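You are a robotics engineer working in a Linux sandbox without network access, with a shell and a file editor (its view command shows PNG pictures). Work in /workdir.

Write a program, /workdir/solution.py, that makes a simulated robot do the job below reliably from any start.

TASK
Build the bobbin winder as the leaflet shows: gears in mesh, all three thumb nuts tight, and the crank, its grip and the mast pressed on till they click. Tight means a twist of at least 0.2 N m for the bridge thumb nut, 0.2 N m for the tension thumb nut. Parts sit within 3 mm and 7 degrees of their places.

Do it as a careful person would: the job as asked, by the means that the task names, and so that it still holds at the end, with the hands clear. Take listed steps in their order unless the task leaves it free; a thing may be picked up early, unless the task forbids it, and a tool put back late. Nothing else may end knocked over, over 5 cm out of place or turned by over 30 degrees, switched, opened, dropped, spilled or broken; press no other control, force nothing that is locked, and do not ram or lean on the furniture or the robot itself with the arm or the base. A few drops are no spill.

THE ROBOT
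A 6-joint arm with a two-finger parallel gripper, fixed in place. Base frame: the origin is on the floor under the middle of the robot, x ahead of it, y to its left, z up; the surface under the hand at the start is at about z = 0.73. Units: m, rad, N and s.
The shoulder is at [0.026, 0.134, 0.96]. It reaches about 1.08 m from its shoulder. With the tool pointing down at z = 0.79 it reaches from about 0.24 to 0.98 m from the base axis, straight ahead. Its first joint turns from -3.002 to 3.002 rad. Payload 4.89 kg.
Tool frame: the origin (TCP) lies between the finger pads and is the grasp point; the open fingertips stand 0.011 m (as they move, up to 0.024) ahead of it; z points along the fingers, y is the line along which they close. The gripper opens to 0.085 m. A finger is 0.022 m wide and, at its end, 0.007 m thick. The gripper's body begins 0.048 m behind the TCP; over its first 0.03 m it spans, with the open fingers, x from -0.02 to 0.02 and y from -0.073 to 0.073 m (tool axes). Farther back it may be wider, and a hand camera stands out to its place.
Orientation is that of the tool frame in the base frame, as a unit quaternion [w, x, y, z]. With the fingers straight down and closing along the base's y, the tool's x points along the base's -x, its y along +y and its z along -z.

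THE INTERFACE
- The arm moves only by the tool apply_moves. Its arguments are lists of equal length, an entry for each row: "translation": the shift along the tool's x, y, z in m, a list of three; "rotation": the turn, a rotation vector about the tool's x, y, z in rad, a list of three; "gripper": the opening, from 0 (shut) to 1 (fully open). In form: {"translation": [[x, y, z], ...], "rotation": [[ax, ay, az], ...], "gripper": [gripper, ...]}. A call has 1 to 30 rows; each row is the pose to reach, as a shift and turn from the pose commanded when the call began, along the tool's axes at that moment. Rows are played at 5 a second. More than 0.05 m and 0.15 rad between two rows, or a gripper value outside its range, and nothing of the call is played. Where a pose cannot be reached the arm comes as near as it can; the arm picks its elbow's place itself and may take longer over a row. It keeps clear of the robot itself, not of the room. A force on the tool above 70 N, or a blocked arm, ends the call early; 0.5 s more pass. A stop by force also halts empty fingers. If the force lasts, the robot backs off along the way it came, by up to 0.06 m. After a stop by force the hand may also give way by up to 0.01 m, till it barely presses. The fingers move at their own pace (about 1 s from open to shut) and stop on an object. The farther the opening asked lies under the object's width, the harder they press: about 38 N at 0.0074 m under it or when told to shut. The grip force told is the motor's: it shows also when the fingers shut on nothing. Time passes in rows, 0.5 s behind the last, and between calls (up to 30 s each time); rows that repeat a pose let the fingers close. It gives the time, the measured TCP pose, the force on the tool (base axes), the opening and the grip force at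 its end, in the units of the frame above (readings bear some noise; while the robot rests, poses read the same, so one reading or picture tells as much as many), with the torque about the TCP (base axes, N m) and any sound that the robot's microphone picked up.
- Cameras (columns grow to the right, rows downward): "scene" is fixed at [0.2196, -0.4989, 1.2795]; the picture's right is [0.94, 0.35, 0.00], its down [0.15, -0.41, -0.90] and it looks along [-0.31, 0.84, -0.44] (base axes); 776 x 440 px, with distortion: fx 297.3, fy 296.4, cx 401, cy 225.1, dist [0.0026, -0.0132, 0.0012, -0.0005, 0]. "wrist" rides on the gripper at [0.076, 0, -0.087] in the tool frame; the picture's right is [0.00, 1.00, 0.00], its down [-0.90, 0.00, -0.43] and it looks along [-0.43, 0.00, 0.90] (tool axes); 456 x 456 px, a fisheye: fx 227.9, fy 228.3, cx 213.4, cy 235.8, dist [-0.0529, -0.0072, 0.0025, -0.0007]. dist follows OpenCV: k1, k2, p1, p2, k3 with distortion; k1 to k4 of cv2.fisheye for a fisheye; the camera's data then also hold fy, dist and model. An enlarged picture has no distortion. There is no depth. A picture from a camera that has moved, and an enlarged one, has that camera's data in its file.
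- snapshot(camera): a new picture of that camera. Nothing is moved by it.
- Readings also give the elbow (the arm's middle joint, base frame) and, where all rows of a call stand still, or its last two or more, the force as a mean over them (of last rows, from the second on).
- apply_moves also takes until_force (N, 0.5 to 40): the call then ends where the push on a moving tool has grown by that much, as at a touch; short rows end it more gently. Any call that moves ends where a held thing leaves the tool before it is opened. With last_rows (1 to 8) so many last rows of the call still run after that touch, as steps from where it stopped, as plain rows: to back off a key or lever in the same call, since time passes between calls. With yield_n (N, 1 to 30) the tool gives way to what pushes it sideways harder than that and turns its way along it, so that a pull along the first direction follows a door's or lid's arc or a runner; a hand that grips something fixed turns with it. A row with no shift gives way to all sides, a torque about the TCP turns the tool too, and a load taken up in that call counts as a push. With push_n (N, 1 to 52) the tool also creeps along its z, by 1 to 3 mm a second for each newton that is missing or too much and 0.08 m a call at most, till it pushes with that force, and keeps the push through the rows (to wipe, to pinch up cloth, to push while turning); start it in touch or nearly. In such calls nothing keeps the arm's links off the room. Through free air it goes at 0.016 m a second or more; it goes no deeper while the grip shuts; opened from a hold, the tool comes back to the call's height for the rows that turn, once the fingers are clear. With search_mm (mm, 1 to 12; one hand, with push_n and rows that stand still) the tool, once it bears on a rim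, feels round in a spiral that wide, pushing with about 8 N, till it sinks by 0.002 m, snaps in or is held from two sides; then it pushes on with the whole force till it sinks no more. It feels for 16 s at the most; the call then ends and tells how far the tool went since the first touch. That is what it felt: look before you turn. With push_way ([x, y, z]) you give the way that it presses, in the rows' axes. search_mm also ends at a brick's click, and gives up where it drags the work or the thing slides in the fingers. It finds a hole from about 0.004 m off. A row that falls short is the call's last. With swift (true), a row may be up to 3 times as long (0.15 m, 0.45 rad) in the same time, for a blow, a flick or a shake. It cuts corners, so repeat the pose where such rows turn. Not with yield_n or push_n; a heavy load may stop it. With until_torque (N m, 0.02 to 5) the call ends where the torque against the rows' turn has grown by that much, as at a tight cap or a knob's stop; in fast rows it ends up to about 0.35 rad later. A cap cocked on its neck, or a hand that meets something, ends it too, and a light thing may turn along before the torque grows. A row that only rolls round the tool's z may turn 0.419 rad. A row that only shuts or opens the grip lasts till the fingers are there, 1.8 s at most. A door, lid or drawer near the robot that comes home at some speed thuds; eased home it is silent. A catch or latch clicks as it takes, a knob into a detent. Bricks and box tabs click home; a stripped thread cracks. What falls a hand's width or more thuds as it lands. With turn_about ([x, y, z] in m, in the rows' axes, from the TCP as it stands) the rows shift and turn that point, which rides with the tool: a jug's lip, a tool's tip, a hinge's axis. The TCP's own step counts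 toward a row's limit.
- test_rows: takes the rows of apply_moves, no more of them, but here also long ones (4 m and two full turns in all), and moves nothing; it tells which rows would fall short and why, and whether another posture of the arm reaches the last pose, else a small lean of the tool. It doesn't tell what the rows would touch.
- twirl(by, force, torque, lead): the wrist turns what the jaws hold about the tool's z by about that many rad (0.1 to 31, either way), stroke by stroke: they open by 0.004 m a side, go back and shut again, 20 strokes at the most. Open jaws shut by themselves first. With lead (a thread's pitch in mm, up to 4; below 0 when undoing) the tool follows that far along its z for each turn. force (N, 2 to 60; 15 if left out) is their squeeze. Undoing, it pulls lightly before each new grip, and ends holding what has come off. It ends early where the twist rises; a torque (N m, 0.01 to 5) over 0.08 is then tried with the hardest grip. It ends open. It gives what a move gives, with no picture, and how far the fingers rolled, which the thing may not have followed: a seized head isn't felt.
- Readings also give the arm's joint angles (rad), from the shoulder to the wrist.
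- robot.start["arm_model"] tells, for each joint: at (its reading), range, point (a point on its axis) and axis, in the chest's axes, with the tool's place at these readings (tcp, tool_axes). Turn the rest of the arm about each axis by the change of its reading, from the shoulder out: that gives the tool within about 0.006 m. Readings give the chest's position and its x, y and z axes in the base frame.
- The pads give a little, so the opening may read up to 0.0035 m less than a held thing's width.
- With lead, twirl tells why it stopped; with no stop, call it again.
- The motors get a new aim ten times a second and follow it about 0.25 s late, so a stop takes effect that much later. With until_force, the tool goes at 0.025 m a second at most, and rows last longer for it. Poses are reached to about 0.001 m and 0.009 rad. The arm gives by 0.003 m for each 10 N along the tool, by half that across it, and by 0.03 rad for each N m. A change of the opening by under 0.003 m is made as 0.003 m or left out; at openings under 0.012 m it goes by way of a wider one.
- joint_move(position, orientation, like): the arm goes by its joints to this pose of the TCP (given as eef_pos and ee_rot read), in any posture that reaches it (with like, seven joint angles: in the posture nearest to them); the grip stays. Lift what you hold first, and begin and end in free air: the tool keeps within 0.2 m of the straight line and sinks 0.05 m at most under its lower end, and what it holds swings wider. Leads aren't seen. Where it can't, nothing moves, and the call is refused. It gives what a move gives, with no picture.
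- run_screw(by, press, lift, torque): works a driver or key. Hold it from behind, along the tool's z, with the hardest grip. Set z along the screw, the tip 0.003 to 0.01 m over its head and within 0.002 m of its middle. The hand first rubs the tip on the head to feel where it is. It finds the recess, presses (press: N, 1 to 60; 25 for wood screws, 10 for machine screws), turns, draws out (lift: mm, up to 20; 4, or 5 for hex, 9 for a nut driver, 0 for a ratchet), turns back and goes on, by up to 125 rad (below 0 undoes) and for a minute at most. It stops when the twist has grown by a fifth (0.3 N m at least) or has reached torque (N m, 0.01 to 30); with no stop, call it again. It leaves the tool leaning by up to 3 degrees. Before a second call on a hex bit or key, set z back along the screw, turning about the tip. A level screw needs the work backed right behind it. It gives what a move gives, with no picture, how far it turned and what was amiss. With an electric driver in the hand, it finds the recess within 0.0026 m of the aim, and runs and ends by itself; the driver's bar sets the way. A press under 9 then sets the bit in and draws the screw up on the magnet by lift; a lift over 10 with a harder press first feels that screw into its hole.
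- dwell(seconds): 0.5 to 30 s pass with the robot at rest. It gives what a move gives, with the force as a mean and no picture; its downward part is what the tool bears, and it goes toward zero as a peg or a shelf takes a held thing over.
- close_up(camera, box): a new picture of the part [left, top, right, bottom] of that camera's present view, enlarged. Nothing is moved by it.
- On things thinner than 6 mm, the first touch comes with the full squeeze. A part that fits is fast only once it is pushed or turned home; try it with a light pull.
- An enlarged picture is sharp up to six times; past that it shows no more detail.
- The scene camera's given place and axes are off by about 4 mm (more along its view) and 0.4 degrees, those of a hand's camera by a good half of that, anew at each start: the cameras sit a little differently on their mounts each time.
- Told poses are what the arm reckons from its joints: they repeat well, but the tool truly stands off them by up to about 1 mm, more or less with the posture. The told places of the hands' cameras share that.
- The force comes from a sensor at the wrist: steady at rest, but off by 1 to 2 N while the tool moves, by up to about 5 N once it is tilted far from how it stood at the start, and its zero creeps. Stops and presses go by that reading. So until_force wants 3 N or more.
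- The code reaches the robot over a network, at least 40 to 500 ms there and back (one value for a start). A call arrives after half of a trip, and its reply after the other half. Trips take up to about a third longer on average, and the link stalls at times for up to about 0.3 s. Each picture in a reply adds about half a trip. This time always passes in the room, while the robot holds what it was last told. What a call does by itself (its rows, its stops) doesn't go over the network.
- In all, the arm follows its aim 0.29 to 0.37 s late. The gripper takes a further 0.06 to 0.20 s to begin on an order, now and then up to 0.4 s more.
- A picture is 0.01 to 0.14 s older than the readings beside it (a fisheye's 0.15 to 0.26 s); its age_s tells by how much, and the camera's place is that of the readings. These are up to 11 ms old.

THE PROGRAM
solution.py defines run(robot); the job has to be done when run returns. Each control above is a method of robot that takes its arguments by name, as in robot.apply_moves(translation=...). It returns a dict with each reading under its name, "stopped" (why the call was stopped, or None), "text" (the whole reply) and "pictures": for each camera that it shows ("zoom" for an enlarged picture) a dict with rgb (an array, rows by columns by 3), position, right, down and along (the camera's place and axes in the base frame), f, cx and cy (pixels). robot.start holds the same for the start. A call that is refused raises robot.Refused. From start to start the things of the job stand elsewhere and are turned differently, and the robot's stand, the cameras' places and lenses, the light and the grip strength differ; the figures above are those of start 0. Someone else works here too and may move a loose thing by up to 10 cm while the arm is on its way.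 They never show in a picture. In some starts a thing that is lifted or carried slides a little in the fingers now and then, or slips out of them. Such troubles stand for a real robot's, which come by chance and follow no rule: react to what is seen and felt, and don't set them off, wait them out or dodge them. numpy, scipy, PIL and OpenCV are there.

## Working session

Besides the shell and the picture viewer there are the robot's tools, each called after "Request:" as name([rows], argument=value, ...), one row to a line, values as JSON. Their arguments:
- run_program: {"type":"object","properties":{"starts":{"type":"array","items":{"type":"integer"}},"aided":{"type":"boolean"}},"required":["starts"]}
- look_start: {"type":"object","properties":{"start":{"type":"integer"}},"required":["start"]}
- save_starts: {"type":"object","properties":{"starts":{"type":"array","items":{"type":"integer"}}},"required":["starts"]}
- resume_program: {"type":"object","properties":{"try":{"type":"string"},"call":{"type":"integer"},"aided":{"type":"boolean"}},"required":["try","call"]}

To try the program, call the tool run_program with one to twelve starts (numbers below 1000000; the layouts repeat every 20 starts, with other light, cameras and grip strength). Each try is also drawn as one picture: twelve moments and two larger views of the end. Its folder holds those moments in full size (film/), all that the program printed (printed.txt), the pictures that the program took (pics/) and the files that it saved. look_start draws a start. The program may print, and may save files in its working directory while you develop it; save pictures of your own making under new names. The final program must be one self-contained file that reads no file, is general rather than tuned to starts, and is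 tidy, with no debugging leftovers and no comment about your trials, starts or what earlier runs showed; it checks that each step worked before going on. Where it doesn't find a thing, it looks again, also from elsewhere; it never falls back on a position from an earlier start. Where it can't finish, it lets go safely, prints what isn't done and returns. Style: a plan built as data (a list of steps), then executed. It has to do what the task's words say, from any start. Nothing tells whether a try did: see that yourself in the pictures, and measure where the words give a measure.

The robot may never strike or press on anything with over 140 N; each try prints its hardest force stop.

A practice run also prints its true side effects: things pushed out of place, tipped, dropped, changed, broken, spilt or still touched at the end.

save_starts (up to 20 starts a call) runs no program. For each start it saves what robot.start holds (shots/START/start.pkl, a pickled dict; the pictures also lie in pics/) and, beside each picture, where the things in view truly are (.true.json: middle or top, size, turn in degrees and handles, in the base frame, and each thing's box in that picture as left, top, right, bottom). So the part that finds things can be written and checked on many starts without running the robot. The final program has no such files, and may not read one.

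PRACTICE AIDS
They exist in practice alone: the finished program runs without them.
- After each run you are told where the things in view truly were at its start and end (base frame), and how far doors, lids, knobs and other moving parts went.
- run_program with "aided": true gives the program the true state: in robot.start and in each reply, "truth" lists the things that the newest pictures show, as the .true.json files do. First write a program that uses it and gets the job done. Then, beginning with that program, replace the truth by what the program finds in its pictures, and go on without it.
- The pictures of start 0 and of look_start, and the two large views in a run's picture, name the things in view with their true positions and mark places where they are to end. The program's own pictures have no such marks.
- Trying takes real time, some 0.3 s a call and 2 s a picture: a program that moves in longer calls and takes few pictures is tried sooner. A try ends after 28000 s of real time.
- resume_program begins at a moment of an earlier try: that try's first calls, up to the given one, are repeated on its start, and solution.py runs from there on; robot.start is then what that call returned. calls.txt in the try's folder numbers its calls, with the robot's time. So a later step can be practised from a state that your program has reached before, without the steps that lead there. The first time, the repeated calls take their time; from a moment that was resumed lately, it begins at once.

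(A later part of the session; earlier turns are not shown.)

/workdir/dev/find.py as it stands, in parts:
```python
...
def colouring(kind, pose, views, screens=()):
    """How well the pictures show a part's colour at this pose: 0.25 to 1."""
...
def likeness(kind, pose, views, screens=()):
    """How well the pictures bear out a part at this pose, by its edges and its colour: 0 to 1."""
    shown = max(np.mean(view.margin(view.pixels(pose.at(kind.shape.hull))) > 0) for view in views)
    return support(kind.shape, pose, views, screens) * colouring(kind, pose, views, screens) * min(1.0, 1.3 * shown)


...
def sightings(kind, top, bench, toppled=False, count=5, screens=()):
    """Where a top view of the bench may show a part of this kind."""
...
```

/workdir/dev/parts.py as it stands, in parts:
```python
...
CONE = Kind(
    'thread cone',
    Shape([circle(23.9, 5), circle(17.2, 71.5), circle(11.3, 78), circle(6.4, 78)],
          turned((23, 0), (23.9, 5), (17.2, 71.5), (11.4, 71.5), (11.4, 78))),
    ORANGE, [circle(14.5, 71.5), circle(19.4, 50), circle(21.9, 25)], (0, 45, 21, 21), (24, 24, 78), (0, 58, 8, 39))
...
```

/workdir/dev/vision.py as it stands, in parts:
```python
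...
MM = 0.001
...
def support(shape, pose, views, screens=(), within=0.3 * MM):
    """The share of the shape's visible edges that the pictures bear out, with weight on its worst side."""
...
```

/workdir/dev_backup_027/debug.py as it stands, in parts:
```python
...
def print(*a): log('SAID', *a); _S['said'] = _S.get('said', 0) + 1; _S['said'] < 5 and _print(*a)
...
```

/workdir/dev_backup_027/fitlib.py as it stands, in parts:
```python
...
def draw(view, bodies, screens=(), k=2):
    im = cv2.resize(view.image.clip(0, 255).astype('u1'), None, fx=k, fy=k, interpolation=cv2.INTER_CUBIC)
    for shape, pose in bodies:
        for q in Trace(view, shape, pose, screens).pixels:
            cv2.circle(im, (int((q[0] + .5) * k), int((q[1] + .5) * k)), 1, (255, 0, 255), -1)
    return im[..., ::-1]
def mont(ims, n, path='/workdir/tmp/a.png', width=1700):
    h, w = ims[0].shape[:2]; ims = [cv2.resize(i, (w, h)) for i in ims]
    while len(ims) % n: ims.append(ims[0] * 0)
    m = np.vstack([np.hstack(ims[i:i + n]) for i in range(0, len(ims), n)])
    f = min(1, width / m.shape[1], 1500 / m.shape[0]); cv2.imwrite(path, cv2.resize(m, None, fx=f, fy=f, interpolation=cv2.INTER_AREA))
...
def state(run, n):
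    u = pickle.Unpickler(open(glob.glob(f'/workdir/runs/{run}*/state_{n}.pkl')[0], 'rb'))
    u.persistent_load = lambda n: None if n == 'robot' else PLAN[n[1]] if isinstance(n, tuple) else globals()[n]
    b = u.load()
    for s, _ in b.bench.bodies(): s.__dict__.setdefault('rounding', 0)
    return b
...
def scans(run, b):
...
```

```bash
cd /workdir && cat dev/find.py dev/bench.py
```

```text
# ----------------------------------------------------------------------------- finding parts

@dataclass(eq=False)
class Part:
    kind: Kind
    pose: Pose
    score: float = 0.0
    doubts: int = 0

    @property
    def middle(self):
        return self.pose.at([self.kind.blot[0] * MM, 0, self.kind.size[2] * MM / 2])

    @property
    def radius(self):
        half_length, half_width, height = self.kind.size
        return MM * np.hypot(np.hypot(half_length, half_width * (half_length != half_width)), height / 2)

    @property
    def body(self):
        return self.kind.shape, self.pose

    def is_at(self, other):
        return self.kind is other.kind and np.linalg.norm(self.middle - other.middle) < 0.008

    def covers(self, other, eye):
        """Whether an eye sees the other part's patch of colour in line with this part."""
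        spot = other.pose.at([other.kind.blot[0] * MM, 0, other.kind.blot[1] * MM])
        line = spot + np.outer(np.arange(-0.13, 0.13, 0.002), unit(eye - spot))
        return self.kind.shape.distance(self.pose.local(line)).min() < 2 * MM


def patches(mask, least=50):
    """The outlines of a mask's patches, the largest first."""
    outlines = cv2.findContours(mask.astype(np.uint8), cv2.RETR_EXTERNAL, cv2.CHAIN_APPROX_NONE)[0]
    return sorted((o for o in outlines if cv2.contourArea(o) >= least), key=cv2.contourArea, reverse=True)


def opened(mask, size):
    return cv2.morphologyEx(mask.astype(np.uint8), cv2.MORPH_OPEN, np.ones((size, size), np.uint8))


def box_round(top, outline, z):
    """The smallest level rectangle round an outline: its frame, x along it, and its half sizes."""
    a, b, c, _ = top.place(cv2.boxPoints(cv2.minAreaRect(outline)), z)
    long, short = sorted((b - a, c - b), key=np.linalg.norm, reverse=True)
    return upright((a + c) / 2, bearing(long)), np.linalg.norm([long, short], axis=1) / 2


def blots(top, masks, half_length, half_width, z, count):
    """Where any of the masks has patches of this size (m): pixel, yaw and how clearly, the clearest first."""
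    scale = top.lens['f'] / (top.pose.p[2] - z)
    shrink = max(1.0, scale * half_width / 6)
    small = cv2.resize(np.dstack(masks).astype(np.float32), None, fx=1 / shrink, fy=1 / shrink, interpolation=cv2.INTER_AREA)
    band = max(4 * MM, 0.4 * half_width)
    reach = int((np.hypot(half_length, half_width) + band) * scale / shrink) + 1
    x, y = np.meshgrid(*[np.arange(-reach, reach + 1) * shrink / scale] * 2)
    angles = [0.0] if half_length == half_width else np.arange(0, np.pi, 4 * MM / half_length)
    responses = []
    for a in angles:
        outside = np.hypot(x, y) - half_width if len(angles) == 1 else np.maximum(
            np.abs(x * np.cos(a) + y * np.sin(a)) - half_length, np.abs(y * np.cos(a) - x * np.sin(a)) - half_width)
        inner, outer = outside <= 0, (outside > 0) & (outside <= band)
        responses.append(np.atleast_3d(cv2.filter2D(small, -1, inner / inner.sum() - outer / outer.sum())).max(2))
    best, which, found = np.max(responses, 0), np.argmax(responses, 0), []
    while len(found) < count and best.max() > 0.12:
        row, column = np.unravel_index(best.argmax(), best.shape)
        found.append(((np.array([column, row]) + 0.5) * shrink - 0.5, top.pose.yaw - angles[which[row, column]],
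                      float(best[row, column])))
        cv2.circle(best, (int(column), int(row)), int((half_width + band) * scale / shrink), 0.0, -1)
    return found


def side_tilts(kind):
    """The tilts at which a turned part lies on its side."""
    r0, z0, r1, z1 = kind.shape.solids[:, 2:].T
    corners = np.c_[np.r_[r0, r1, -r0, -r1], np.r_[z0, z1, z0, z1]]
    hull = cv2.convexHull(corners.astype(np.float32))[:, 0].astype(float)
    sides = np.roll(hull, -1, 0) - hull
    return [np.arccos(unit(side)[0]) for side in sides
            if unit(side)[1] > 0.3 and side[1] > max(5, 0.25 * kind.size[2]) * MM]


def attitudes(kind, yaw, toppled):
    """The axes with which a part may stand, or else lean, lie or stand on its head."""
    if kind.period > np.pi:
        return [turn(EZ * (yaw + end)) @ turn(EY * pitch) @ turn(EX * roll)
                for end in (0, np.pi) for roll, pitch in (kind.falls if toppled else [(0, 0)])]
    if not toppled:
        return [turn(EZ * a) for a in np.arange(4 if kind.period else 1) * kind.outline_period / 4]
    tips = [(0.45, 8), (0.85, 12), (np.pi, int(kind.headstand))]
    tips += [(tilt, int(np.clip(kind.size[2], 24, 72))) for tilt in side_tilts(kind)]
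    return [turn(heading(2 * np.pi * i / count) * tilt) for tilt, count in tips for i in range(count)]


def colouring(kind, pose, views, screens=()):
    """How well the pictures show a part's colour at this pose: 0.25 to 1."""
    points, hits = np.vstack([line[0] for line in kind.skin]), []
    for view in views:
        world = pose.at(points[~kind.shape.hides(points, pose.local(view.pose.p))])
        world = world[~hidden(world, view.pose.p, screens) & (view.margin(view.pixels(world)) > 0)]
        hits += list(kind.colour.mask(view.colours(world))) if len(world) else []
    return min(1.0, 0.25 + (np.mean(hits) if hits else 0.5))


def likeness(kind, pose, views, screens=()):
    """How well the pictures bear out a part at this pose, by its edges and its colour: 0 to 1."""
    shown = max(np.mean(view.margin(view.pixels(pose.at(kind.shape.hull))) > 0) for view in views)
    return support(kind.shape, pose, views, screens) * colouring(kind, pose, views, screens) * min(1.0, 1.3 * shown)


def oriented(kind, pose, views, screens=()):
    """Of the poses that share this one's outline, the one that the part's mark bears out."""
    if kind.mark is None:
        return pose
    middle = Pose((kind.blot[0] * MM, 0, 0))
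    poses = [pose @ middle @ upright((0, 0, 0), i * kind.repeat) @ middle.inverse()
             for i in range(round(kind.period / kind.repeat))]
    return max(poses, key=lambda pose: support(kind.mark, pose, views, screens, within=0.5 * MM))


def sightings(kind, top, bench, toppled=False, count=5, screens=()):
    """Where a top view of the bench may show a part of this kind."""
    x, z, half_length, half_width = np.array(kind.blot) * MM
    along, z = (z - min(z, half_width) / 2, min(z, half_width)) if toppled else (z, z)
    found = []
    shown = top.standing_out(max(0.055, 5 * half_width, min(0.11, 3.5 * half_length)))
    masks = [mask & shown for mask in kind.colour.masks(top.image)]
    for pixel, yaw, clarity in blots(top, masks, half_length, half_width, TRAY_Z + z, 4 * count):
        level = bench.floor(top.place(pixel, TRAY_Z + z))
        if level is None or hidden([top.place(pixel, level + z / 2)], top.pose.p, screens)[0]:
            continue
        level += REST * MM * (kind.rests is not None and level == TRAY_Z and not toppled)
        tries = []
        for axes in attitudes(kind, yaw, toppled):
            offset = axes @ (x, 0, along)
            pose = Pose(top.place(pixel, level - (kind.shape.hull @ axes[2]).min() + offset[2]) - offset, axes)
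            tries.append(slide_search(kind.shape, pose, top, (EX, EY), 5 * MM + 0.3 * half_width))
        fits = []
        for _, pose in sorted(tries, key=lambda t: -t[0])[:3 if toppled else 2]:
            lean = 0.1 if toppled else 0.02 if kind is CRANK else 0.003
            pose = refine(kind.shape, pose, [top], np.array([0.003, 0.003, lean / 100, lean, lean, 0.1]), screens,
                          reaches=(3, 1.5, 0.8, 0.5))
            odds = min(1.0, 0.45 + clarity) * (0.85 if toppled else 1) * (1 if bench.has_room(kind.shape, pose) else 0.6)
            fits.append(Part(kind, pose, odds * likeness(kind, pose, [top], screens)))
        found += sorted((part for part in fits if bench.floor(part.middle)), key=lambda part: -part.score)[:1]
        if len(found) == count:
            break
    return sorted(found, key=lambda part: -part.score)


def alternatives(part, top, side, screens):
    """Of all attitudes that a part may have where it is, those that best meet two views; roughly placed."""
    kind, centre, ray = part.kind, part.pose.local(part.middle), unit(top.pose.p - part.middle)

    def ranked(starts, span):
        tries = []
        for start, spin in product(starts, np.arange(3 if 0 < kind.period < np.pi else 1) * kind.outline_period / 3):
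            above, pose = slide_search(kind.shape, start @ upright(-centre, spin), top, (EX, EY), span, screens)
            aside, pose = slide_search(kind.shape, pose, side, [ray], 0.012, screens)
            tries.append(((above + aside) * colouring(kind, pose, [top, side], screens), pose))
        return [pose for _, pose in sorted(tries, key=lambda t: -t[0])]
    rough = ranked([Pose(part.middle, axes) for toppled in (False, True) for axes in attitudes(kind, part.pose.yaw, toppled)],
                   3 * MM + 0.3 * min(part.radius, 0.05))
    tips = [np.eye(3)] + [turn(heading(a) * 0.2) for a in np.arange(6) * np.pi / 3]
    return [ranked([pose @ Pose(centre, tip) for tip in tips], 3 * MM)[0] for pose in rough[:5]]


# ----------------------------------------------------------------------------- the bench

class Trouble(Exception):
    """A step did not work."""


SURE, FAIR, LIKELY = 0.45, 0.3, 0.15    # likeness that needs no second guess, that ends a search, that is worth a look
LEAFLET_LEAN = 0.55
BASKET_HEIGHT, BASKET_WALL = 75, 35
BENCH_TOP = Shape(blocks=[((-5, -1000, -60), (700, 1000, 0))])
HALF_LENGTH = 0.68      # of the bench; beyond its ends there may be a wall
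FAR = 0.03


def white_balance(top):
    """Gains that give the trays their usual blue."""
    trays = opened(BLUE.mask(top.image), 7) > 0
    return np.array(TRAY_RGB) / np.median(top.image[trays], 0) if trays.any() else np.ones(3)


class Tray:
    def __init__(self, top, outline):
        self.pose, self.half = box_round(top, outline, TRAY_Z)
        (x, y), rim, low, high = self.half / MM, 6, (BENCH_Z - TRAY_Z) / MM, (RIM_Z - TRAY_Z) / MM
        blocks = []
        for side in (-1, 1):
            (x0, x1), (y0, y1) = sorted((side * x, side * (x + rim))), sorted((side * y, side * (y + rim)))
            blocks += [((x0, -y - rim, low), (x1, y + rim, high)), ((-x, y0, low), (x, y1, high))]
        self.bodies = [(Shape(blocks=some), self.pose) for some in (blocks, [((-x, -y, low), (x, y, 0))])]

    def holds(self, point):
        return (np.abs(self.pose.local(point)[:2]) < self.half).all()


class Bench:
    """What stands where. Its frame lies between the trays, with x towards the leaflet."""

    def __init__(self, top):
        trays = [Tray(top, outline) for outline in patches(opened(BLUE.mask(top.image), 3))[:2]]
        if len(trays) < 2 or min(tray.half.min() for tray in trays) < 0.08:
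            raise Trouble('the two trays are not in sight')
        self.trays = sorted(trays, key=lambda tray: bearing(tray.pose.p))
        right, left = (tray.pose.p for tray in self.trays)
        self.frame = upright((right + left) / 2 * (1, 1, 0) + BENCH_Z * EZ, bearing(left - right) - np.pi / 2)
        self.spread = np.linalg.norm(left - right) / 2
        self.front = self.find_front(top)
        self.base = self.find_plate(top)
        self.furniture = self.find_leaflet(top) + self.find_basket(top)
        self.loose, self.refuted, self.rests, self.mounted = [], [], [], {}

    def zone(self, top, low, high):
        rows, columns = np.indices(top.image.shape[:2])
        places = self.frame.local(top.place(np.dstack([columns, rows]), BENCH_Z))[..., :2]
        return ((places > low) & (places < high)).all(-1)

    def find_front(self, top):
        """A frame on the bench's front edge, with x across the bench."""
        edge = Shape([segment((0, -600, 0), (0, 600, 0), 8)])
        guesses = [self.frame @ upright((-0.21, 0, 0), yaw) for yaw in np.arange(-0.08, 0.08, 0.005)]
        return max((slide_search(edge, guess, top, [guess.R[:, 0]], 0.04) for guess in guesses), key=lambda t: t[0])[1]

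    def find_plate(self, top):
        """The base's rough pose; which end is which is left open."""
        mask = RED.mask(top.image) & self.zone(top, (-0.3, -self.spread), (0.3, self.spread))
        blot = blots(top, [mask], 0.15, 0.068, PLATE_Z, 1)
        if not blot:
            raise Trouble('the winder base is not in sight')
        return upright(top.place(blot[0][0], PLATE_Z), blot[0][1])

    def find_leaflet(self, top):
        mask = PAPER.mask(top.image) & self.zone(top, (0.1, -self.spread - 0.1), (0.5, self.spread))
        for outline in patches(opened(mask, 3), 1000)[:1]:
            corners = self.frame.local(top.place(cv2.convexHull(outline)[:, 0], BENCH_Z))
            sides = [(a, b) for a, b in zip(corners, np.roll(corners, 1, 0))]
            front = min((s for s in sides if abs(s[0][1] - s[1][1]) > 0.08), key=lambda s: s[0][0] + s[1][0])
            yaw = wrap(bearing(front[1] - front[0]) + np.pi / 2, np.pi)
            along = upright(front[0], yaw).local(corners)
            ends = along[along[:, 0] < 0.02, 1]
            foot = self.frame @ upright(front[0], yaw) @ Pose((0, (ends.min() + ends.max()) / 2, 0))
            width = max(200, np.ptp(ends) / 2 / MM)
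            return [(Shape(blocks=[((-3, -width, -20), (100, width, 325))]),
                     foot @ Pose(R=turn(EY * LEAFLET_LEAN)))]
        return []

    def find_basket(self, top):
        beside = self.spread + 0.1
        mask = RED.mask(top.image) & ~self.zone(top, (-9, -beside), (9, beside)) & self.zone(top, (-0.2, -9), (9, 9))
        for outline in patches(opened(mask, 5), 1000)[:1]:
            middle = self.frame.local(top.place(outline[:, 0], BENCH_Z + 0.03)) / MM
            low, high = np.percentile(middle, (3, 97), axis=0)[:, :2]
            return [(Shape(blocks=[((*(low - BASKET_WALL), 0), (*(high + BASKET_WALL), BASKET_HEIGHT))]), self.frame)]
        return []

    def floor(self, point):
        """The height of what a loose part would lie on at this point; None where none can lie."""
        x, y, _ = self.front.local(point)
        if not (0.006 < x < 0.6 and abs(y) < self.spread + 0.3):
            return None
        if hidden([point], point + EZ, self.furniture)[0]:
            return None
        if (np.abs(self.base.local(point)[:2]) < (0.15, 0.068)).all():
            decks = [part.pose.p[2] + part.kind.blot[1] * MM for part in self.mounted.values()
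                     if part.kind in (LARGE_GEAR, BRIDGE)
                     and hidden([(*point[:2], PLATE_Z)], point + EZ, [(part.kind.shape, self.base @ part.pose)])[0]]
            return PLATE_Z + max(decks, default=0)
        return TRAY_Z if any(tray.holds(point) for tray in self.trays) else BENCH_Z

    def admits(self, *tools):
        """Whether the arm reaches these poses of the tool without standing out over the ends of the bench."""
        for tool in tools:
            cloud = np.vstack([Posture(tool.p, tool.axis).balls, (*tool.at(CAMERA_MOUNT.p), 0.045)])
            if not reachable(tool) or (np.abs(self.front.local(cloud[:, :3])[:, 1]) + cloud[:, 3]).max() > HALF_LENGTH:
                return False
        return True

    def settled(self, part, pose, eye):
        """A fitted pose of a part without a spin or a reversal that cannot show, and not sunk into the floor."""
        if part.kind.reversible and pose.axis @ (part.pose.axis + 2 * EZ) < 0:
            pose = pose @ Pose(part.kind.size[2] * MM * EZ, STRAIGHT_DOWN)
        flipped = part.pose.axis @ pose.axis < 0
        pose = Pose(pose.p, pose.R if part.kind.period or flipped else swing(part.pose.axis, pose.axis) @ part.pose.R)
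        lowest = min(pose.at(part.kind.shape.hull), key=lambda point: point[2])
        ray = eye - pose.p
        return pose.shifted(ray / ray[2] * max(0, (self.floor(lowest) or BENCH_Z) - lowest[2] - MM))

    def stock(self, kind, least=0.0):
        return [part for part in self.loose if part.kind is kind and part.score >= least]

    def assembly(self, without=None):
        return [(PLATE, self.base), (POST_SET, self.base)] + [
            (part.kind.shape, self.base @ part.pose) for part in self.mounted.values() if part is not without]

    def landmarks(self):
        """The edges by which the base is followed: those of its posts, and of what cannot turn out of place on it."""
        parts = [part for part in self.mounted.values() if part.kind is BRIDGE or not (part.kind.period or part.kind is GRIP)]
        edges = [(part.pose.at(part.kind.shape.points), part.kind.shape.tangents @ part.pose.R.T) for part in parts]
        return Shape(POST_MARKS + edges, drums=POST_SET.solids / MM)

    def has_room(self, shape, pose):
        """Whether a thing at this pose would keep out of the base and what is on it."""
        return all(min(other.distance(place.local(pose.at(shape.hull))).min(),
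                       shape.distance(pose.local(place.at(other.hull))).min()) > -2.5 * MM
                   for other, place in self.assembly())

    def bodies(self, without=None):
        return ([(BENCH_TOP, self.front)] + self.furniture + self.trays[0].bodies + self.trays[1].bodies + self.rests
                + self.assembly(without) + [part.body for part in self.loose if part is not without])

    def clearances(self, cloud, without=None):
        """How far a cloud of balls (x, y, z, radius) keeps from each thing; FAR at the most."""
        gaps = []
        for shape, pose in self.bodies(without):
            local, (low, high) = pose.local(cloud[:, :3]), shape.bounds
            near = (np.maximum(low - local, local - high).max(1) < cloud[:, 3] + FAR)
            gaps.append((shape.distance(local[near]) - cloud[near, 3]).min(initial=FAR))
        return np.array(gaps)

    def take_stock(self, tops, kit):
        """Finds the likeliest loose parts for a list of kinds; a doubtful sighting gives way to a better one."""
        known, added, wanted = [part for part in self.loose if part.score > FAIR], [], list(kit)
        seen = [(part, part.middle + EZ) for part in self.loose if part not in known]
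        for part in known:
            wanted.remove(part.kind)
        screens = self.assembly() + self.furniture + [part.body for part in known]
        kinds = list(dict.fromkeys(wanted))
        for toppled in (False, True):
            seen += [(part, top.pose.p) for kind in kinds for top in tops
                     for part in sightings(kind, top, self, toppled, screens=screens)]
            left, added = list(wanted), []
            for part, eye in sorted(seen, key=lambda s: -s[0].score * s[0].radius ** 0.3):
                if (part.kind in left and part.score > LIKELY
                        and not any(part.covers(other, eye) or other.covers(part, eye) for other in known + added)
                        and (part.score > SURE or not any(part.is_at(other) for other in self.refuted))):
                    left.remove(part.kind)
                    added.append(part)
            kinds = list(dict.fromkeys(left + [part.kind for part in added if part.score < SURE]))
            screens = screens + [part.body for part in added if part.kind not in kinds]
        self.loose = known + added

    def review(self, top):
        """Forgets the loose parts that were seen well and that a top view shows to be gone."""
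        for part in [part for part in self.loose if part.score > FAIR]:
            screens = self.assembly() + self.furniture + [other.body for other in self.loose if other is not part]
            hull = part.pose.at(part.kind.shape.hull)
            if top.margin(top.pixels(hull)).min() > 3 and hidden(hull, top.pose.p, screens).mean() < 0.2:
                pose = slide_search(part.kind.shape, part.pose, top, (EX, EY), 0.003)[1]
                if likeness(part.kind, pose, [top], screens) < LIKELY:
                    self.loose.remove(part)
```

```bash
cd /workdir && cat dev/parts.py dev/arm.py; cat tmp/t7.py dev/dry.py
```

```text
# ----------------------------------------------------------------------------- the kit

BENCH_Z, TRAY_Z, RIM_Z, PLATE_Z = 0.730, 0.737, 0.741, 0.746

BLUE = Colour((195, 240), (0.18, 1), (0.2, 1))
RED = Colour((-40, 14), (0.1, 1), (0.1, 1))
PAPER = Colour(saturation=(0, 0.13), brightness=(0.55, 1))
TRAY_RGB = (94, 120, 163)
PALE = Colour(saturation=(0, 0.22), brightness=(0.18, 1))
STEEL = Colour(saturation=(0, 0.28))
IVORY = Colour(saturation=(0, 0.27), brightness=(0.55, 1))
BLACK = Either(Colour(saturation=(0, 0.2), brightness=(0, 0.52)), Colour((190, 280), (0, 0.42), (0, 0.52)))
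GREEN = Colour((105, 146), (0.22, 1))
BRASS = Colour((28, 80), (0.42, 1))
GLARE = Colour(saturation=(0, 0.45), brightness=(0.66, 1))
YELLOW = Colour((40, 64), (0.36, 1), (0.45, 1))
ORANGE = Colour((5, 32), (0.62, 1), (0.4, 1))
BROWN = Colour((4, 34), (0.12, 0.8), (0.1, 0.6))


@dataclass(frozen=True, eq=False)
class Kind:
    """What a part looks like and how it is held; its frame stands in the middle of its foot (mm)."""
    name: str
    shape: Shape
    colour: Colour
    skin: list          # lines on its surface that show the colour
    blot: tuple         # the patch of colour seen from above: x and z of its middle, half length, half width
    size: tuple         # half length, half width and height
    hold: tuple         # x and z of the grasp, how far the fingertips pass it, and the width there
    period: float = 0   # the turn after which it looks the same; 0 if it is round
    rests: Shape = None     # what it lies on in its tray
    mark: Shape = None  # a detail that tells apart the turns which its outline leaves open
    repeat: float = 0   # the step between those turns
    crown: float = 0    # the height of the face on which it is pressed home
    headstand: bool = False     # whether it may come to stand on its head, and looks different then
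    reversible: bool = False    # whether its two ends are alike
    falls: tuple = ()   # for an oblong part, the turns (about its x, then its y) with which it may lean or lie

    @property
    def outline_period(self):
        return self.repeat or self.period


def thumb_nut(name, colour):
    shape = Shape([circle(13, 4.3), circle(12.7, 14), circle(3.15, 14), circle(2.9, 0), circle(7.8, 0)],
                  turned((7.8, 0), (7.8, 2.7)) + turned((13, 4.3), (13, 13.5)),
                  turned((7.8, 2.7), (13, 4.3)) + turned((12.7, 13), (12.7, 14)))
    return Kind(name, shape, colour, [circle(8, 14), circle(13, 9), circle(5.5, 0)], (0, 14, 13, 13), (13, 13, 14),
                (0, 10, 4, 26), headstand=True)


REST = 8
PEG = Shape(drums=turned((7, -REST), (7, 0)))
SQUARE = Shape(rectangle(-5.25, 5.25, 5.25, 49, 0.7), drums=turned((9.2, 28), (9.2, 40)),
               blocks=[((-5.25, -5.25, 38), (5.25, 5.25, 49))], rounding=0.4)
LARGE_GEAR = Kind(
    'large gear',
    Shape(teeth(36, 10) + [circle(10.3, 10), circle(9.2, 40)], turned((10.3, 10), (10.3, 27), (9.2, 28.5), (9.2, 40)),
          turned((38, 0), (38, 10)) + turned((6.5, 40), (6.5, 50))),
    IVORY, [circle(25, 10)], (0, 10, 36, 36), (38, 38, 50), (0, 20, 7, 20.6), np.pi / 2,
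    mark=SQUARE, repeat=np.pi / 18)
MIDDLE_GEAR = Kind(
    'middle gear',
    Shape(teeth(18, 10) + [circle(6.6, 22), circle(3.2, 22), circle(3.2, 0)], turned((7.5, 10), (7.5, 20.7)),
          turned((20, 0), (20, 10)) + turned((7.5, 20.7), (6.6, 22))),
    GREEN, [circle(12, 10), circle(5, 22), circle(12, 0), circle(7.5, 16)], (0, 10, 17, 17), (20, 20, 22), (0, 16.5, 4, 15), np.pi / 9,
    headstand=True)
SPINDLE_GEAR = Kind(
    'spindle gear',
    Shape(teeth(12, 10) + [circle(5.7, 21.5), circle(1.9, 37)],
          turned((7, 10), (7, 17)) + turned((2.7, 21.5), (2.7, 36)),
          turned((14, 0), (14, 10)) + turned((7, 17), (5.7, 19), (5.7, 21.5))),
    BRASS, [circle(8.3, 10), circle(7, 14), circle(7, 0)], (0, 10, 11, 11), (14, 14, 37), (0, 14.5, 3, 14), np.pi / 6)
SPACER = Kind(
    'spacer', Shape([circle(7.4, 14), circle(4.1, 14), circle(8, 0.5)], drums=turned((8, 0), (8, 13.5), (7.6, 14))),
    PALE, [circle(5.5, 14)], (0, 14, 8, 8), (8, 8, 14), (0, 9, 5, 16), reversible=True)
BRIDGE_HOLES = ((-87, 3.5), (-53, 8), (-23, 8), (31, 11.1), (87, 3.5))
BRIDGE = Kind(
    'bridge',
    Shape(rectangle(-99, 99, 17, 6, 4) + [circle(r, 6, (x, 0)) for x, r in BRIDGE_HOLES],
          blocks=[((-99, -17, 0), (99, 17, 6))]),
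    PALE, rectangle(-95, 95, 14, 6, 6), (0, 6, 99, 17), (99, 17, 6), (0, 3, 4, 34), 2 * np.pi,
    rests=Shape(blocks=[((x - 6, -13, -REST), (x + 6, 13, 0)) for x in (-67, 67)]),
    mark=Shape([circle(r, 6, (x, 0)) for x, r in BRIDGE_HOLES[1:4]]), repeat=np.pi)
BLACK_NUT = thumb_nut('black thumb nut', BLACK)
BRASS_NUT = thumb_nut('brass thumb nut', Either(BRASS, GLARE))
THROW = 37.3
CRANK_PIN = [circle(2.3, 27.2, (THROW, 0), 40)], turned((3.45, 14), (3.45, 26), centre=(THROW, 0))
CRANK = Kind(
    'crank', Shape(*CRANK_PIN, blocks=[((-11.5, -11.9, 0), (47.4, 11.9, 14))], rounding=1.2),
    BLACK, rectangle(-8, 28, 7, 14, 3) + rectangle(-11.5, 47.4, 11.9, 7, 8) + rectangle(10, 40, 7, 0, 6),
    (17.95, 14, 29.5, 12), (29.5, 12, 27), (4, 9, 5, 24), 2 * np.pi,
    mark=Shape(*CRANK_PIN), repeat=np.pi, crown=14,
    falls=((np.pi / 2, 0), (-np.pi / 2, 0), (np.pi, -0.26), (0.6, 0), (-0.6, 0), (0, 0.3), (0, -0.3)))
GRIP = Kind(
    'crank grip',
    Shape([circle(9, 0), circle(7, 27.7, count=24), circle(3.7, 0)],
          turned((9, 0), (11, 16), (10.3, 23.7), (7, 27.7))),
    BROWN, [circle(9.7, 6), circle(11, 16), circle(8.6, 25.7), circle(4, 27.7)],
    (0, 16, 11, 11), (11, 11, 28), (0, 17, 6, 22), crown=28)
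FELT = Kind(
    'felt', Shape([circle(13, 0.6), circle(12.9, 3.8), circle(3.5, 4, count=12)], drums=turned((13, 0), (13, 4))),
    GREEN, [circle(8, 4)], (0, 4, 13, 13), (13, 13, 4), (0, 2.5, 3, 26), rests=PEG, reversible=True)
DISC = Kind(
    'tension disc',
    Shape([circle(14, 3.6), circle(3.5, 2, count=12)], drums=turned((14, 0), (14, 2))),
    STEEL, [circle(9, 3)], (0, 4, 14, 14), (14, 14, 4), (0, 2.5, 3, 28), rests=PEG)
SPRING = Kind(
    'spring', Shape([circle(6.8, 14.3), circle(5.7, 15), circle(3.5, 15), circle(6.8, 1), circle(3.5, 0)],
                    turned((6.7, 0), (6.7, 14.3))),
    STEEL, [circle(4.6, 15), circle(6.3, 14.8)], (0, 12, 7, 7), (7, 7, 15), (0, 9, 5, 13.6), reversible=True)
HOLDER = Kind(
    'cone holder',
    Shape([circle(27, 0), circle(27, 4), circle(16, 4), circle(12, 32), circle(4.4, 32)],
          turned((27, 0), (27, 4), (16, 4), (12, 32))),
    YELLOW, [circle(22, 4), circle(8, 32)], (0, 4, 27, 27), (27, 27, 32), (0, 22, 6, 28))
CONE = Kind(
    'thread cone',
    Shape([circle(23.9, 5), circle(17.2, 71.5), circle(11.3, 78), circle(6.4, 78)],
          turned((23, 0), (23.9, 5), (17.2, 71.5), (11.4, 71.5), (11.4, 78))),
    ORANGE, [circle(14.5, 71.5), circle(19.4, 50), circle(21.9, 25)], (0, 45, 21, 21), (24, 24, 78), (0, 58, 8, 39))
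BOBBIN = Kind(
    'bobbin', Shape([circle(10.3, 11.5), circle(3.1, 11.5), circle(10.3, 0.5), circle(3.1, 0)], turned((3.7, 1), (3.7, 10.5)),
                    turned((10.3, 0), (10.3, 1)) + turned((10.3, 10.5), (10.3, 11.5))),
    PALE, [circle(7, 11.5), circle(3.7, 4), circle(3.7, 7.5)], (0, 11.5, 10, 10), (10.3, 10.3, 11.5), (0, 6, 4.5, 20.5),
    reversible=True)
MAST = Kind(
    'thread mast',
    Shape([circle(8.3, 0), circle(6, 122), circle(6, 111)],
          turned((8.3, 0), (8.3, 26)) + turned((2, 28), (2, 111)),
          turned((8.3, 26), (2, 28)) + turned((6, 111), (6, 113), (3.5, 116.5), (6, 120), (6, 122))),
    PALE, [circle(3, 122)], (0, 120, 6, 6), (8.3, 8.3, 122), (0, 116.5, 8, 12), crown=122)

POSTS = {  # x, y, height, radius and the radius of the flat tip
    'right stud': (126, 0, 37, 3, 2), 'large': (70, 0, 26, 3, 1.8), 'middle': (16, 0, 20, 3, 1.8),
    'spindle': (-14, 0, 17, 3, 1.8), 'left stud': (-48, 0, 37, 3, 2), 'mast': (-54, 50, 16, 3.4, 2.3),
    'cone': (-114, 32, 28, 4.1, 2.9), 'tension': (-102, -40, 54, 3, 2)}
POST_BODIES = ([(x, y, radius, 0, radius, height - 0.5) for x, y, height, radius, _ in POSTS.values()]
               + turned((10, 0), (10, 10), centre=POSTS['tension'][:2]))
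POST_MARKS = ([circle(tip, height, (x, y), 36) for x, y, height, _, tip in POSTS.values()]
              + [circle(7.7, 0.5, POSTS[name][:2]) for name in ('large', 'middle', 'spindle')])
POST_SET = Shape(POST_MARKS, drums=[(*body[:5], body[5] - 0.8) for body in POST_BODIES])
PLATE = Shape(blocks=[((-152, -68.5, -16), (148.5, 68.5, -0.5))])
BASE = Shape(POST_MARKS, drums=POST_BODIES, blocks=[((-152.2, -68.5, -16), (148.4, 68.5, 0))], rounding=3)


# ----------------------------------------------------------------------------- the arm

STRAIGHT_DOWN = np.diag([-1.0, 1.0, -1.0])
CAMERA_MOUNT = Pose([0.076, 0, -0.0875], turn(EY * np.radians(-25.5)) @ np.array([[0, -1, 0], [1, 0, 0], [0, 0, 1.0]]))
SHOULDER, PEDESTAL = np.array([(0.06, 0, 0.96), (0.06, 0, 0.85)])
SIDE_OFFSET, HAND_LENGTH, WRIST_LINK = 0.134, 0.242, 0.1
MAX_STRETCH, MAX_ROLL = 0.795, 2.9
FULL_GAP, PAD_GIVE = 0.085, 0.0045
ARM_GIVE = 0.38 * MM    # for each newton along the tool
STRIDE, LADEN_STRIDE, ROW_TURN, ROWS = 0.045, 0.03, 0.135, 30


def hand_axes(yaw, pitch=0.0):
    """Tool axes: fingers down and the camera behind them as seen along yaw; pitch points them back."""
    return turn(EZ * yaw) @ STRAIGHT_DOWN @ turn(EY * pitch)


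def tip_reach(gap):
    """How far the fingertips stand ahead of the TCP."""
    link = 57.15 * MM
    return 0.024 - 0.92 * (link - np.sqrt(link ** 2 - (gap / 2 - 4.9 * MM) ** 2))


def balls(low, high, radius):
    """Balls (x, y, z, radius) that fill a box; sizes in mm, result in m."""
    lines = [np.linspace(a + radius, b - radius, int(np.ceil((b - a - 2 * radius) / (1.6 * radius))) + 1)
             for a, b in zip(low, high)]
    return np.stack(np.meshgrid(*lines, [radius]), -1).reshape(-1, 4) * MM


FINGER = np.vstack([balls((-11.5, 0, -8), (11.5, 9, 0.3), 2), balls((-12, 0, -21), (12, 14, -6), 4),
                    balls((-13, 0, -44), (13, 22, -17), 7), balls((-21, -4, -78), (21, 44, -40), 12)])
HAND = np.vstack([balls((-24, -76, -84), (24, 76, -46), 16), balls((-50, -66, -130), (50, 66, -76), 18),
                  balls((24, -28, -130), (104, 28, -62), 24), balls((-50, -50, -240), (50, 50, -105), 50)])


def hand_balls(gap):
    finger = FINGER + (0, gap / 2, tip_reach(gap), 0)
    return np.vstack([finger, finger * (1, -1, 1, 1), HAND])


def finger_screen(gap):
    """The fingers as things that hide what lies behind them."""
    inner, tip = gap / 2 / MM - 0.7, tip_reach(gap) / MM + 1
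    return Shape(blocks=[((-12, min(s * inner, s * (inner + thick)), -60), (12, max(s * inner, s * (inner + thick)), end))
                         for s in (-1, 1) for thick, end in ((10, tip), (15, tip - 7), (24, tip - 20))])


class Posture:
    """How the wrist stands when the tool is at p and points along axis."""

    def __init__(self, p, axis):
        self.p, self.axis = p, axis
        self.wrist = p - HAND_LENGTH * axis
        off = self.wrist - SHOULDER
        self.radius = np.hypot(*off[:2])
        across = heading(bearing(off) + np.arccos(min(1.0, SIDE_OFFSET / self.radius)))
        self.link = unit(np.cross(axis, across))
        self.knuckle = self.wrist - WRIST_LINK * self.link
        self.forearm = self.knuckle - SIDE_OFFSET * across

    def roll(self, tool):
        return float(np.arctan2(tool.R[:, 1] @ -self.link, tool.R[:, 0] @ -self.link))

    def tool(self, roll):
        x = -np.cos(roll) * self.link - np.sin(roll) * np.cross(self.link, self.axis)
        return Pose(self.p, np.column_stack([x, np.cross(self.axis, x), self.axis]))

    @property
    def balls(self):
        return np.c_[[self.wrist, self.knuckle, self.forearm], [0.075] * 3]


def wrist_roll(tool):
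    return Posture(tool.p, tool.axis).roll(tool)


def reachable(tool):
    posture = Posture(tool.p, tool.axis)
    return (np.linalg.norm(posture.forearm - SHOULDER) < MAX_STRETCH and posture.radius > 0.23
            and np.linalg.norm(posture.forearm - PEDESTAL) > 0.23 and abs(posture.roll(tool)) < MAX_ROLL)


def between(start, goal, shares):
    """Poses on the straight way from start to goal; the wrist rolls the way that its joint allows."""
    roll, lean = wrist_roll(start), turn_vector(swing(start.axis, goal.axis))
    return [Posture(start.p + s * (goal.p - start.p), turn(s * lean) @ start.axis).tool(
        roll + s * (wrist_roll(goal) - roll)) for s in shares]


def eased(way, stride):
    """Rows along a way (poses) that speed up and slow down; stride is the longest row."""
    lengths = np.cumsum([0] + [max(np.linalg.norm(b.p - a.p) / stride, np.linalg.norm(turn_vector(a.R.T @ b.R)) / ROW_TURN)
                               for a, b in zip(way, way[1:])])
    pace = np.zeros(0)
    while pace.sum() < lengths[-1] - 0.003:
        ranks = np.arange(len(pace) + 1)
        pace = np.minimum(0.35 * (np.minimum(ranks, ranks[::-1]) + 1), 1.0)
    marks = np.interp(np.cumsum(pace) / max(pace.sum(), 1e-9) * lengths[-1], lengths, np.arange(len(way)))
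    legs = np.minimum(marks.astype(int), len(way) - 2)
    return [between(way[i], way[i + 1], [mark - i])[0] for i, mark in zip(legs, marks)]


def swivelled(tool, pivot, angles):
    """The tool's poses as it is turned by these angles about the upright through a point."""
    return [upright(pivot, angle) @ tool.shifted(-pivot) for angle in angles]


def straight(start, goal):
    return between(start, goal, np.linspace(0, 1, 9))


class Arm:
    """Moves in the base frame, and pictures from the hand camera."""

    def __init__(self, robot):
        self.robot = robot
        self.sounds = []
        self.holds = 0.0        # the width of what the fingers hold
        self.take(robot.start)
        self.lens = {k: v for k, v in robot.start['pictures']['wrist'].items() if k != 'rgb'}
        self.frame_size = np.array(robot.start['pictures']['wrist']['rgb'].shape[1::-1])
        self.mount_error = Pose()
        self.balance = np.ones(3)
        self.gap_order = FULL_GAP

    def take(self, reply):
        w, x, y, z = reply['ee_rot']
        self.pose = Pose(reply['eef_pos'], Rotation.from_quat([x, y, z, w]).as_matrix())
        self.gap = reply['finger_gap']
        self.reply = reply
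        self.sounds += [reply['heard']] if reply.get('heard') else []
        if self.holds and self.gap < self.holds - PAD_GIVE:
            self.holds = 0.0
            raise Trouble('the part slipped out of the fingers')

    @property
    def camera(self):
        return self.pose @ CAMERA_MOUNT @ self.mount_error

    def play(self, poses, gap=None, **options):
        """Plays rows given as poses in the base frame; tells why they were stopped, if they were."""
        self.gap_order = self.gap_order if gap is None else float(np.clip(gap, 0, FULL_GAP))
        origin = self.pose
        for i in range(0, len(poses), ROWS):
            steps = [origin.inverse() @ pose for pose in poses[i:i + ROWS]]
            self.take(self.robot.apply_moves(
                translation=[s.p.tolist() for s in steps], rotation=[turn_vector(s.R).tolist() for s in steps],
                gripper=[self.gap_order / FULL_GAP] * len(steps), **options))
            if self.reply['stopped']:
                return self.reply['stopped']
            if 'out of reach' in self.reply['text']:
                raise Trouble('the arm fell short of a pose')
            origin = poses[i + len(steps) - 1]
        return None

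    def follow(self, *ways, gap=None, rest=2):
        """Goes along these ways through free air."""
        rows = [row for way in ways for row in eased(way, LADEN_STRIDE if self.holds else STRIDE)]
        stopped = self.play(rows + [ways[-1][-1]] * (rest if rows else 1), gap)
        if stopped:
            raise Trouble(f'the arm was stopped on its way ({stopped})')

    def move(self, *goals, **options):
        self.follow(*map(straight, [self.pose, *goals], goals), **options)

    def feel(self, start, way, pace, force, **options):
        """Goes straight from a pose nearby, at this pace (m a row); tells whether it touched something."""
        count = int(np.ceil(np.linalg.norm(way) / pace))
        rows = [start.shifted(way * i / count) for i in range(count + 1)]
        return self.play(rows, until_force=force, **options) is not None

    def push(self, rows, force, **options):
        """Plays rows while it presses along the tool, then lets the pressure go."""
        self.play(rows, push_n=force, **options)
        self.play([self.pose.shifted(ARM_GIVE * (self.pose.axis @ self.reply['ft_force']) * self.pose.axis)] * 2)

    def grip(self, gap):
        self.holds = 0.0
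        self.play([self.pose] * 2, gap)

    def clasp(self, width):
        """Closes on a thing of this width; tells whether it is there."""
        self.grip(width - 0.012)
        if -PAD_GIVE < self.gap - width < 0.002:
            self.holds = width
        return bool(self.holds)

    def picture(self, box):
        """An enlarged picture; its camera's place tells the tool's pose more finely than the readings do."""
        picture = self.robot.close_up(camera='wrist', box=[float(v) for v in box])['pictures']['zoom']
        self.pose = told_pose(picture) @ CAMERA_MOUNT.inverse()
        return View(picture, told_pose(picture) @ self.mount_error, self.balance)

    def look(self, centre, radius):
        """An enlarged picture of the ball round a point."""
        middle = self.camera.local(centre)
        across = unit(np.cross(middle, EY))
        ring = [middle + radius * (np.cos(a) * across + np.sin(a) * unit(np.cross(middle, across)))
                for a in np.arange(8) * np.pi / 4]
        pixels = to_pixels(self.lens, np.array(ring))
        return self.picture((*np.clip(pixels.min(0), 0, self.frame_size - 20),
                             *np.clip(pixels.max(0), 20, self.frame_size)))

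    def scan(self, centre, half, count):
        """A top view of the level square round a point, from count by count enlarged pictures."""
        yaw = bearing(-self.pose.R[:, 0])
        tile = np.array([(x, y, 0) for x in (-1.06, 0, 1.06) for y in (-1.06, 0, 1.06)]) * half / count
        ticks = ((np.arange(count) * 2 + 1) / count - 1) * half
        views = []
        for x in ticks:
            for y in ticks:
                pixels = to_pixels(self.lens, self.camera.local(upright(centre, yaw).at(tile + (x, y, 0))))
                views.append(self.picture((*np.clip(pixels.min(0), 0, self.frame_size - 20),
                                           *np.clip(pixels.max(0), 20, self.frame_size))))
        return TopView(views, centre, half, half / count / (228 if count == 1 else 150), yaw)
exec(open('/workdir/dev/fitlib.py').read())
import time
for run in sys.argv[1:]:
    n = min(int(f.split('_')[-1][:-4]) for f in glob.glob(f'/workdir/runs/{run}*/state_*.pkl'))
    b = state(run, n); old = b.bench.loose; b.bench.loose = []; t = time.time()
    tops = [s for k, s in scans(run, b) if k < n]
    b.bench.take_stock(tops[:2], [s.kind for s in PLAN])
    diff = [f'{p.kind.name} {p.score:.2f} {(p.middle / MM).round()}' for p in b.bench.loose if not any(p.is_at(o) for o in old)]
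    print(run, len(b.bench.loose), f'{time.time() - t:.0f}s', 'weak:', [f'{p.kind.name} {p.score:.2f}^{np.degrees(p.pose.tilt):.0f}' for p in b.bench.loose if p.score < .42], 'new:', diff, flush=True)
"""dry run of the planning for every step, from a surveyed state"""
exec(open('/workdir/dev/fitlib.py').read())
import time
def dry(run):
    n = min(int(f.split('_')[-1][:-4]) for f in glob.glob(f'/workdir/runs/{run}*/state_*.pkl'))
    b = state(run, n); out = []
    for step in PLAN:
        parts = [p for p in b.bench.loose if p.kind is step.kind]
        if parts:
            part = max(parts, key=lambda p: p.score); t = time.time()
            b.mishaps = np.zeros((0, 3)); part.pose = b.bench.settled(part, part.pose, part.pose.p + 0.2 * EZ)
            g = b.choose_grasp(part, step); b.bench.loose.remove(part)
            if g is None: out.append(f'{step.name}:NONE')
            else:
                square = part.pose.tilt < LEVEL and g.hold.tilt > np.pi - LEVEL
                c, a = b.best_placement(step, g, 0) if square else (0, 0)
                if g.cost > 2.5 or c > 2.5 or not square: out.append(f'{step.name}:{g.cost:.1f}/{c:.1f}/p{180 - np.degrees(g.hold.tilt):.0f}/{time.time()-t:.0f}s')
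        else: out.append(f'{step.name}:missing')
        b.bench.mounted[step.name] = Part(step.kind, b.bench.base.inverse() @ b.seat(step))
    print(run, '  '.join(out), flush=True)
for run in sys.argv[1:]: dry(run)
```

```bash
cd /workdir && cat dev/fitlib.py && cat > tmp/t12.py <<'EOF'
exec(open('/workdir/dev/fitlib.py').read())
run='027_start60'
n = min(int(f.split('_')[-1][:-4]) for f in glob.glob(f'/workdir/runs/{run}*/state_*.pkl'))
b = state(run, n)
for p in b.bench.loose: print(p.kind.name, round(p.score,2), (p.middle/MM).round(), round(np.degrees(p.pose.tilt)))
tops = [(k,s) for k, s in scans(run, b) if k < n]
print([k for k,s in tops])
for k,top in tops:
    for t in (False, True):
        print(k, t, [(round(p.score,2), (p.middle/MM).round(), round(np.degrees(p.pose.tilt))) for p in sightings(CONE, top, b.bench, t)])
EOF
python3 tmp/t12.py
```

```text
"""offline access to fits.pkl"""
import runpy, pickle, glob, numpy as np, cv2, sys, subprocess
src = ''.join(open(f'/workdir/dev/{n}.py').read() for n in 'vision parts find bench arm build'.split())
exec(compile(src, 'sol', 'exec'), globals())
np.set_printoptions(precision=2, suppress=True, linewidth=200)
def mkview(im, lens, p, R):
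    v = View.__new__(View); v.image = im.astype(np.float32); v.lens = lens; v.pose = Pose(p, R); v.size = np.array(im.shape[1::-1]); return v
def mkshape(n):
    if isinstance(n, str):
        g = globals()[n]; return getattr(g, 'shape', g)
    return Shape(blocks=n)
def fits(run, want=lambda d: True, most=9999):
    out = []
    with open(glob.glob(f'/workdir/runs/{run}*/fits.pkl')[0], 'rb') as f:
        while True:
            try: d = pickle.load(f)
            except EOFError: return out
            if len(out) >= most: return out
            if not want(d): continue
            d['views'] = [mkview(*v) for v in d['views']]
            d['name'] = d['shape']; d['shape'] = mkshape(d['shape'])
            d['screens'] = [(mkshape(n), Pose(p, R)) for n, p, R in d['screens']]
            d['start'], d['out'] = Pose(*d['start']), Pose(*d['out'])
            out.append(d)
def draw(view, bodies, screens=(), k=2):
    im = cv2.resize(view.image.clip(0, 255).astype('u1'), None, fx=k, fy=k, interpolation=cv2.INTER_CUBIC)
    for shape, pose in bodies:
        for q in Trace(view, shape, pose, screens).pixels:
            cv2.circle(im, (int((q[0] + .5) * k), int((q[1] + .5) * k)), 1, (255, 0, 255), -1)
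    return im[..., ::-1]
def mont(ims, n, path='/workdir/tmp/a.png', width=1700):
    h, w = ims[0].shape[:2]; ims = [cv2.resize(i, (w, h)) for i in ims]
    while len(ims) % n: ims.append(ims[0] * 0)
    m = np.vstack([np.hstack(ims[i:i + n]) for i in range(0, len(ims), n)])
    f = min(1, width / m.shape[1], 1500 / m.shape[0]); cv2.imwrite(path, cv2.resize(m, None, fx=f, fy=f, interpolation=cv2.INTER_AREA))
def tune(make, params, cases, slack=(2,2,0.01,0.01,0.01,50), span=1.2, rounds=2, only=None):
    """cases: [pose, views, screens]; coordinate search on sharp support"""
    slack = np.array(slack) * MM
    def score(params, keep=False):
        shape = make(**params); tot = []
        for c in cases:
            p = refine(shape, c[0], c[1], slack, c[2], reaches=(1.0, 0.5) if keep else (0.5,))
            if keep: c[0] = p
            tot.append(support(shape, p, c[1], c[2], within=0.15 * MM))
        return tot
    print('start', np.array(score(params, True)))
    for r in range(rounds):
        for k in only or params:
            ds = np.linspace(-span, span, 7) / (1 + 2 * r)
            ss = [np.mean(score({**params, k: params[k] + d})) for d in ds]
            params[k] = round(params[k] + ds[int(np.argmax(ss))], 2)
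        print(params, np.array(score(params, True)))
    return params
import io, json
def state(run, n):
    u = pickle.Unpickler(open(glob.glob(f'/workdir/runs/{run}*/state_{n}.pkl')[0], 'rb'))
    u.persistent_load = lambda n: None if n == 'robot' else PLAN[n[1]] if isinstance(n, tuple) else globals()[n]
    b = u.load()
    for s, _ in b.bench.bodies(): s.__dict__.setdefault('rounding', 0)
    return b
def load(f):
    pic = json.load(open(f[:-3] + 'json')); pic['rgb'] = cv2.imread(f)[..., ::-1]; return pic
def pic(run, n): return load(glob.glob(f'/workdir/runs/{run}*/pics/{n:03d}_*.png')[0])
def bodyname(b, i):
    s, p = b.bench.bodies()[i]
    for n, v in globals().items():
        if n.isupper() and (v is s or getattr(v, 'shape', None) is s): return n
    return f'body{i}'
def replies(run):
    out = {}
    with open(glob.glob(f'/workdir/runs/{run}*/replies.pkl')[0], 'rb') as f:
        while True:
            try: n, name, k, r = pickle.load(f); out[n] = (name, k, r)
            except EOFError: return out
def rpose(r):
    w, x, y, z = r['ee_rot']; return Pose(r['eef_pos'], Rotation.from_quat([x, y, z, w]).as_matrix())
def overview(run):
    f = [f for f in sorted(glob.glob(f'/workdir/runs/{run}*/pics/*wrist.png')) if '000_' not in f][0]; p = load(f); yaw = np.pi/4
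    mk = lambda bal: TopView([View(p, told_pose(p), bal)], heading(yaw) * 0.636 + TRAY_Z * EZ, 0.7, 0.0025, yaw - np.pi / 2)
    return mk(white_balance(mk(np.ones(3))))
def scans(run, b):
    R = replies(run); out = []; n = 1
    while n + 8 in R:
        if all(R[n+i][0] == 'close_up' for i in range(9)):
            vs = [View(p, told_pose(p) @ b.arm.mount_error, b.arm.balance) for p in (pic(run, n+i) for i in range(9))]
            c = vs[4].pose; L = vs[4].lens; ray = c.R @ np.r_[(vs[4].size/2 - (L['cx'], L['cy'])) / L['f'], 1]; centre = c.p + ray * (PLATE_Z - c.p[2]) / ray[2]
            out.append((n, TopView(vs, centre, 0.24, 0.08/150, bearing(-(c @ CAMERA_MOUNT.inverse()).R[:, 0])))); n += 8
        n += 1
    return out
import functools
@functools.lru_cache(None)
def _zooms(run):
    R = replies(run); return dict(zip([n for n in R if R[n][0] == 'close_up'], sorted(glob.glob(f'/workdir/runs/{run}*/pics/*_zoom.png'), key=lambda f: int(f.split('/')[-1].split('_')[0]))))
def pic(run, n): return load(_zooms(run)[n])
bridge 0.85 [563. 186. 748.] 0
cone holder 0.91 [159. 610. 753.] 0
thread mast 0.72 [292. 600. 798.] 0
thread cone 0.77 [339. 746. 769.] 0
large gear 0.7 [731. 153. 762.] 0
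middle gear 0.85 [570. 105. 748.] 0
bobbin 0.94 [203. 564. 743.] 0
spindle gear 0.75 [663. 102. 755.] 0
crank 0.65 [534.  57. 751.] 1
tension disc 0.81 [203. 468. 747.] 0
tension disc 0.72 [152. 520. 747.] 0
black thumb nut 0.66 [648.  16. 744.] 0
felt 0.68 [102. 571. 747.] 0
spring 0.7 [ 81. 480. 744.] 0
black thumb nut 0.55 [242. 514. 744.] 0
brass thumb nut 0.54 [241. 603. 744.] 0
spacer 0.56 [530. 229. 737.] 0
spacer 0.55 [443. 146. 737.] 0
crank grip 0.31 [603. -18. 746.] 87
[25, 35]
25 False []
25 True []
35 False [(np.float64(0.12), array([336., 741., 769.]), 0)]
35 True [(np.float64(0.18), array([337., 743., 776.]), 22)]
```

```bash
cd /workdir && cat > tmp/t12.py <<'EOF'
exec(open('/workdir/dev/fitlib.py').read())
run='027_start60'
n = min(int(f.split('_')[-1][:-4]) for f in glob.glob(f'/workdir/runs/{run}*/state_*.pkl'))
b = state(run, n)
tops = [(k,s) for k, s in scans(run, b) if k < n]
cone=[p for p in b.bench.loose if p.kind is CONE][0]
mont([draw(t,[cone.body],k=1) for k,t in tops],2)
print(likeness(CONE, cone.pose, [tops[1][1]]), support(CONE.shape, cone.pose, [tops[1][1]]), colouring(CONE, cone.pose,[tops[1][1]]))
EOF
python3 tmp/t12.py
```

```text
0.51860955481904 0.8027859205650857 1.0
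```

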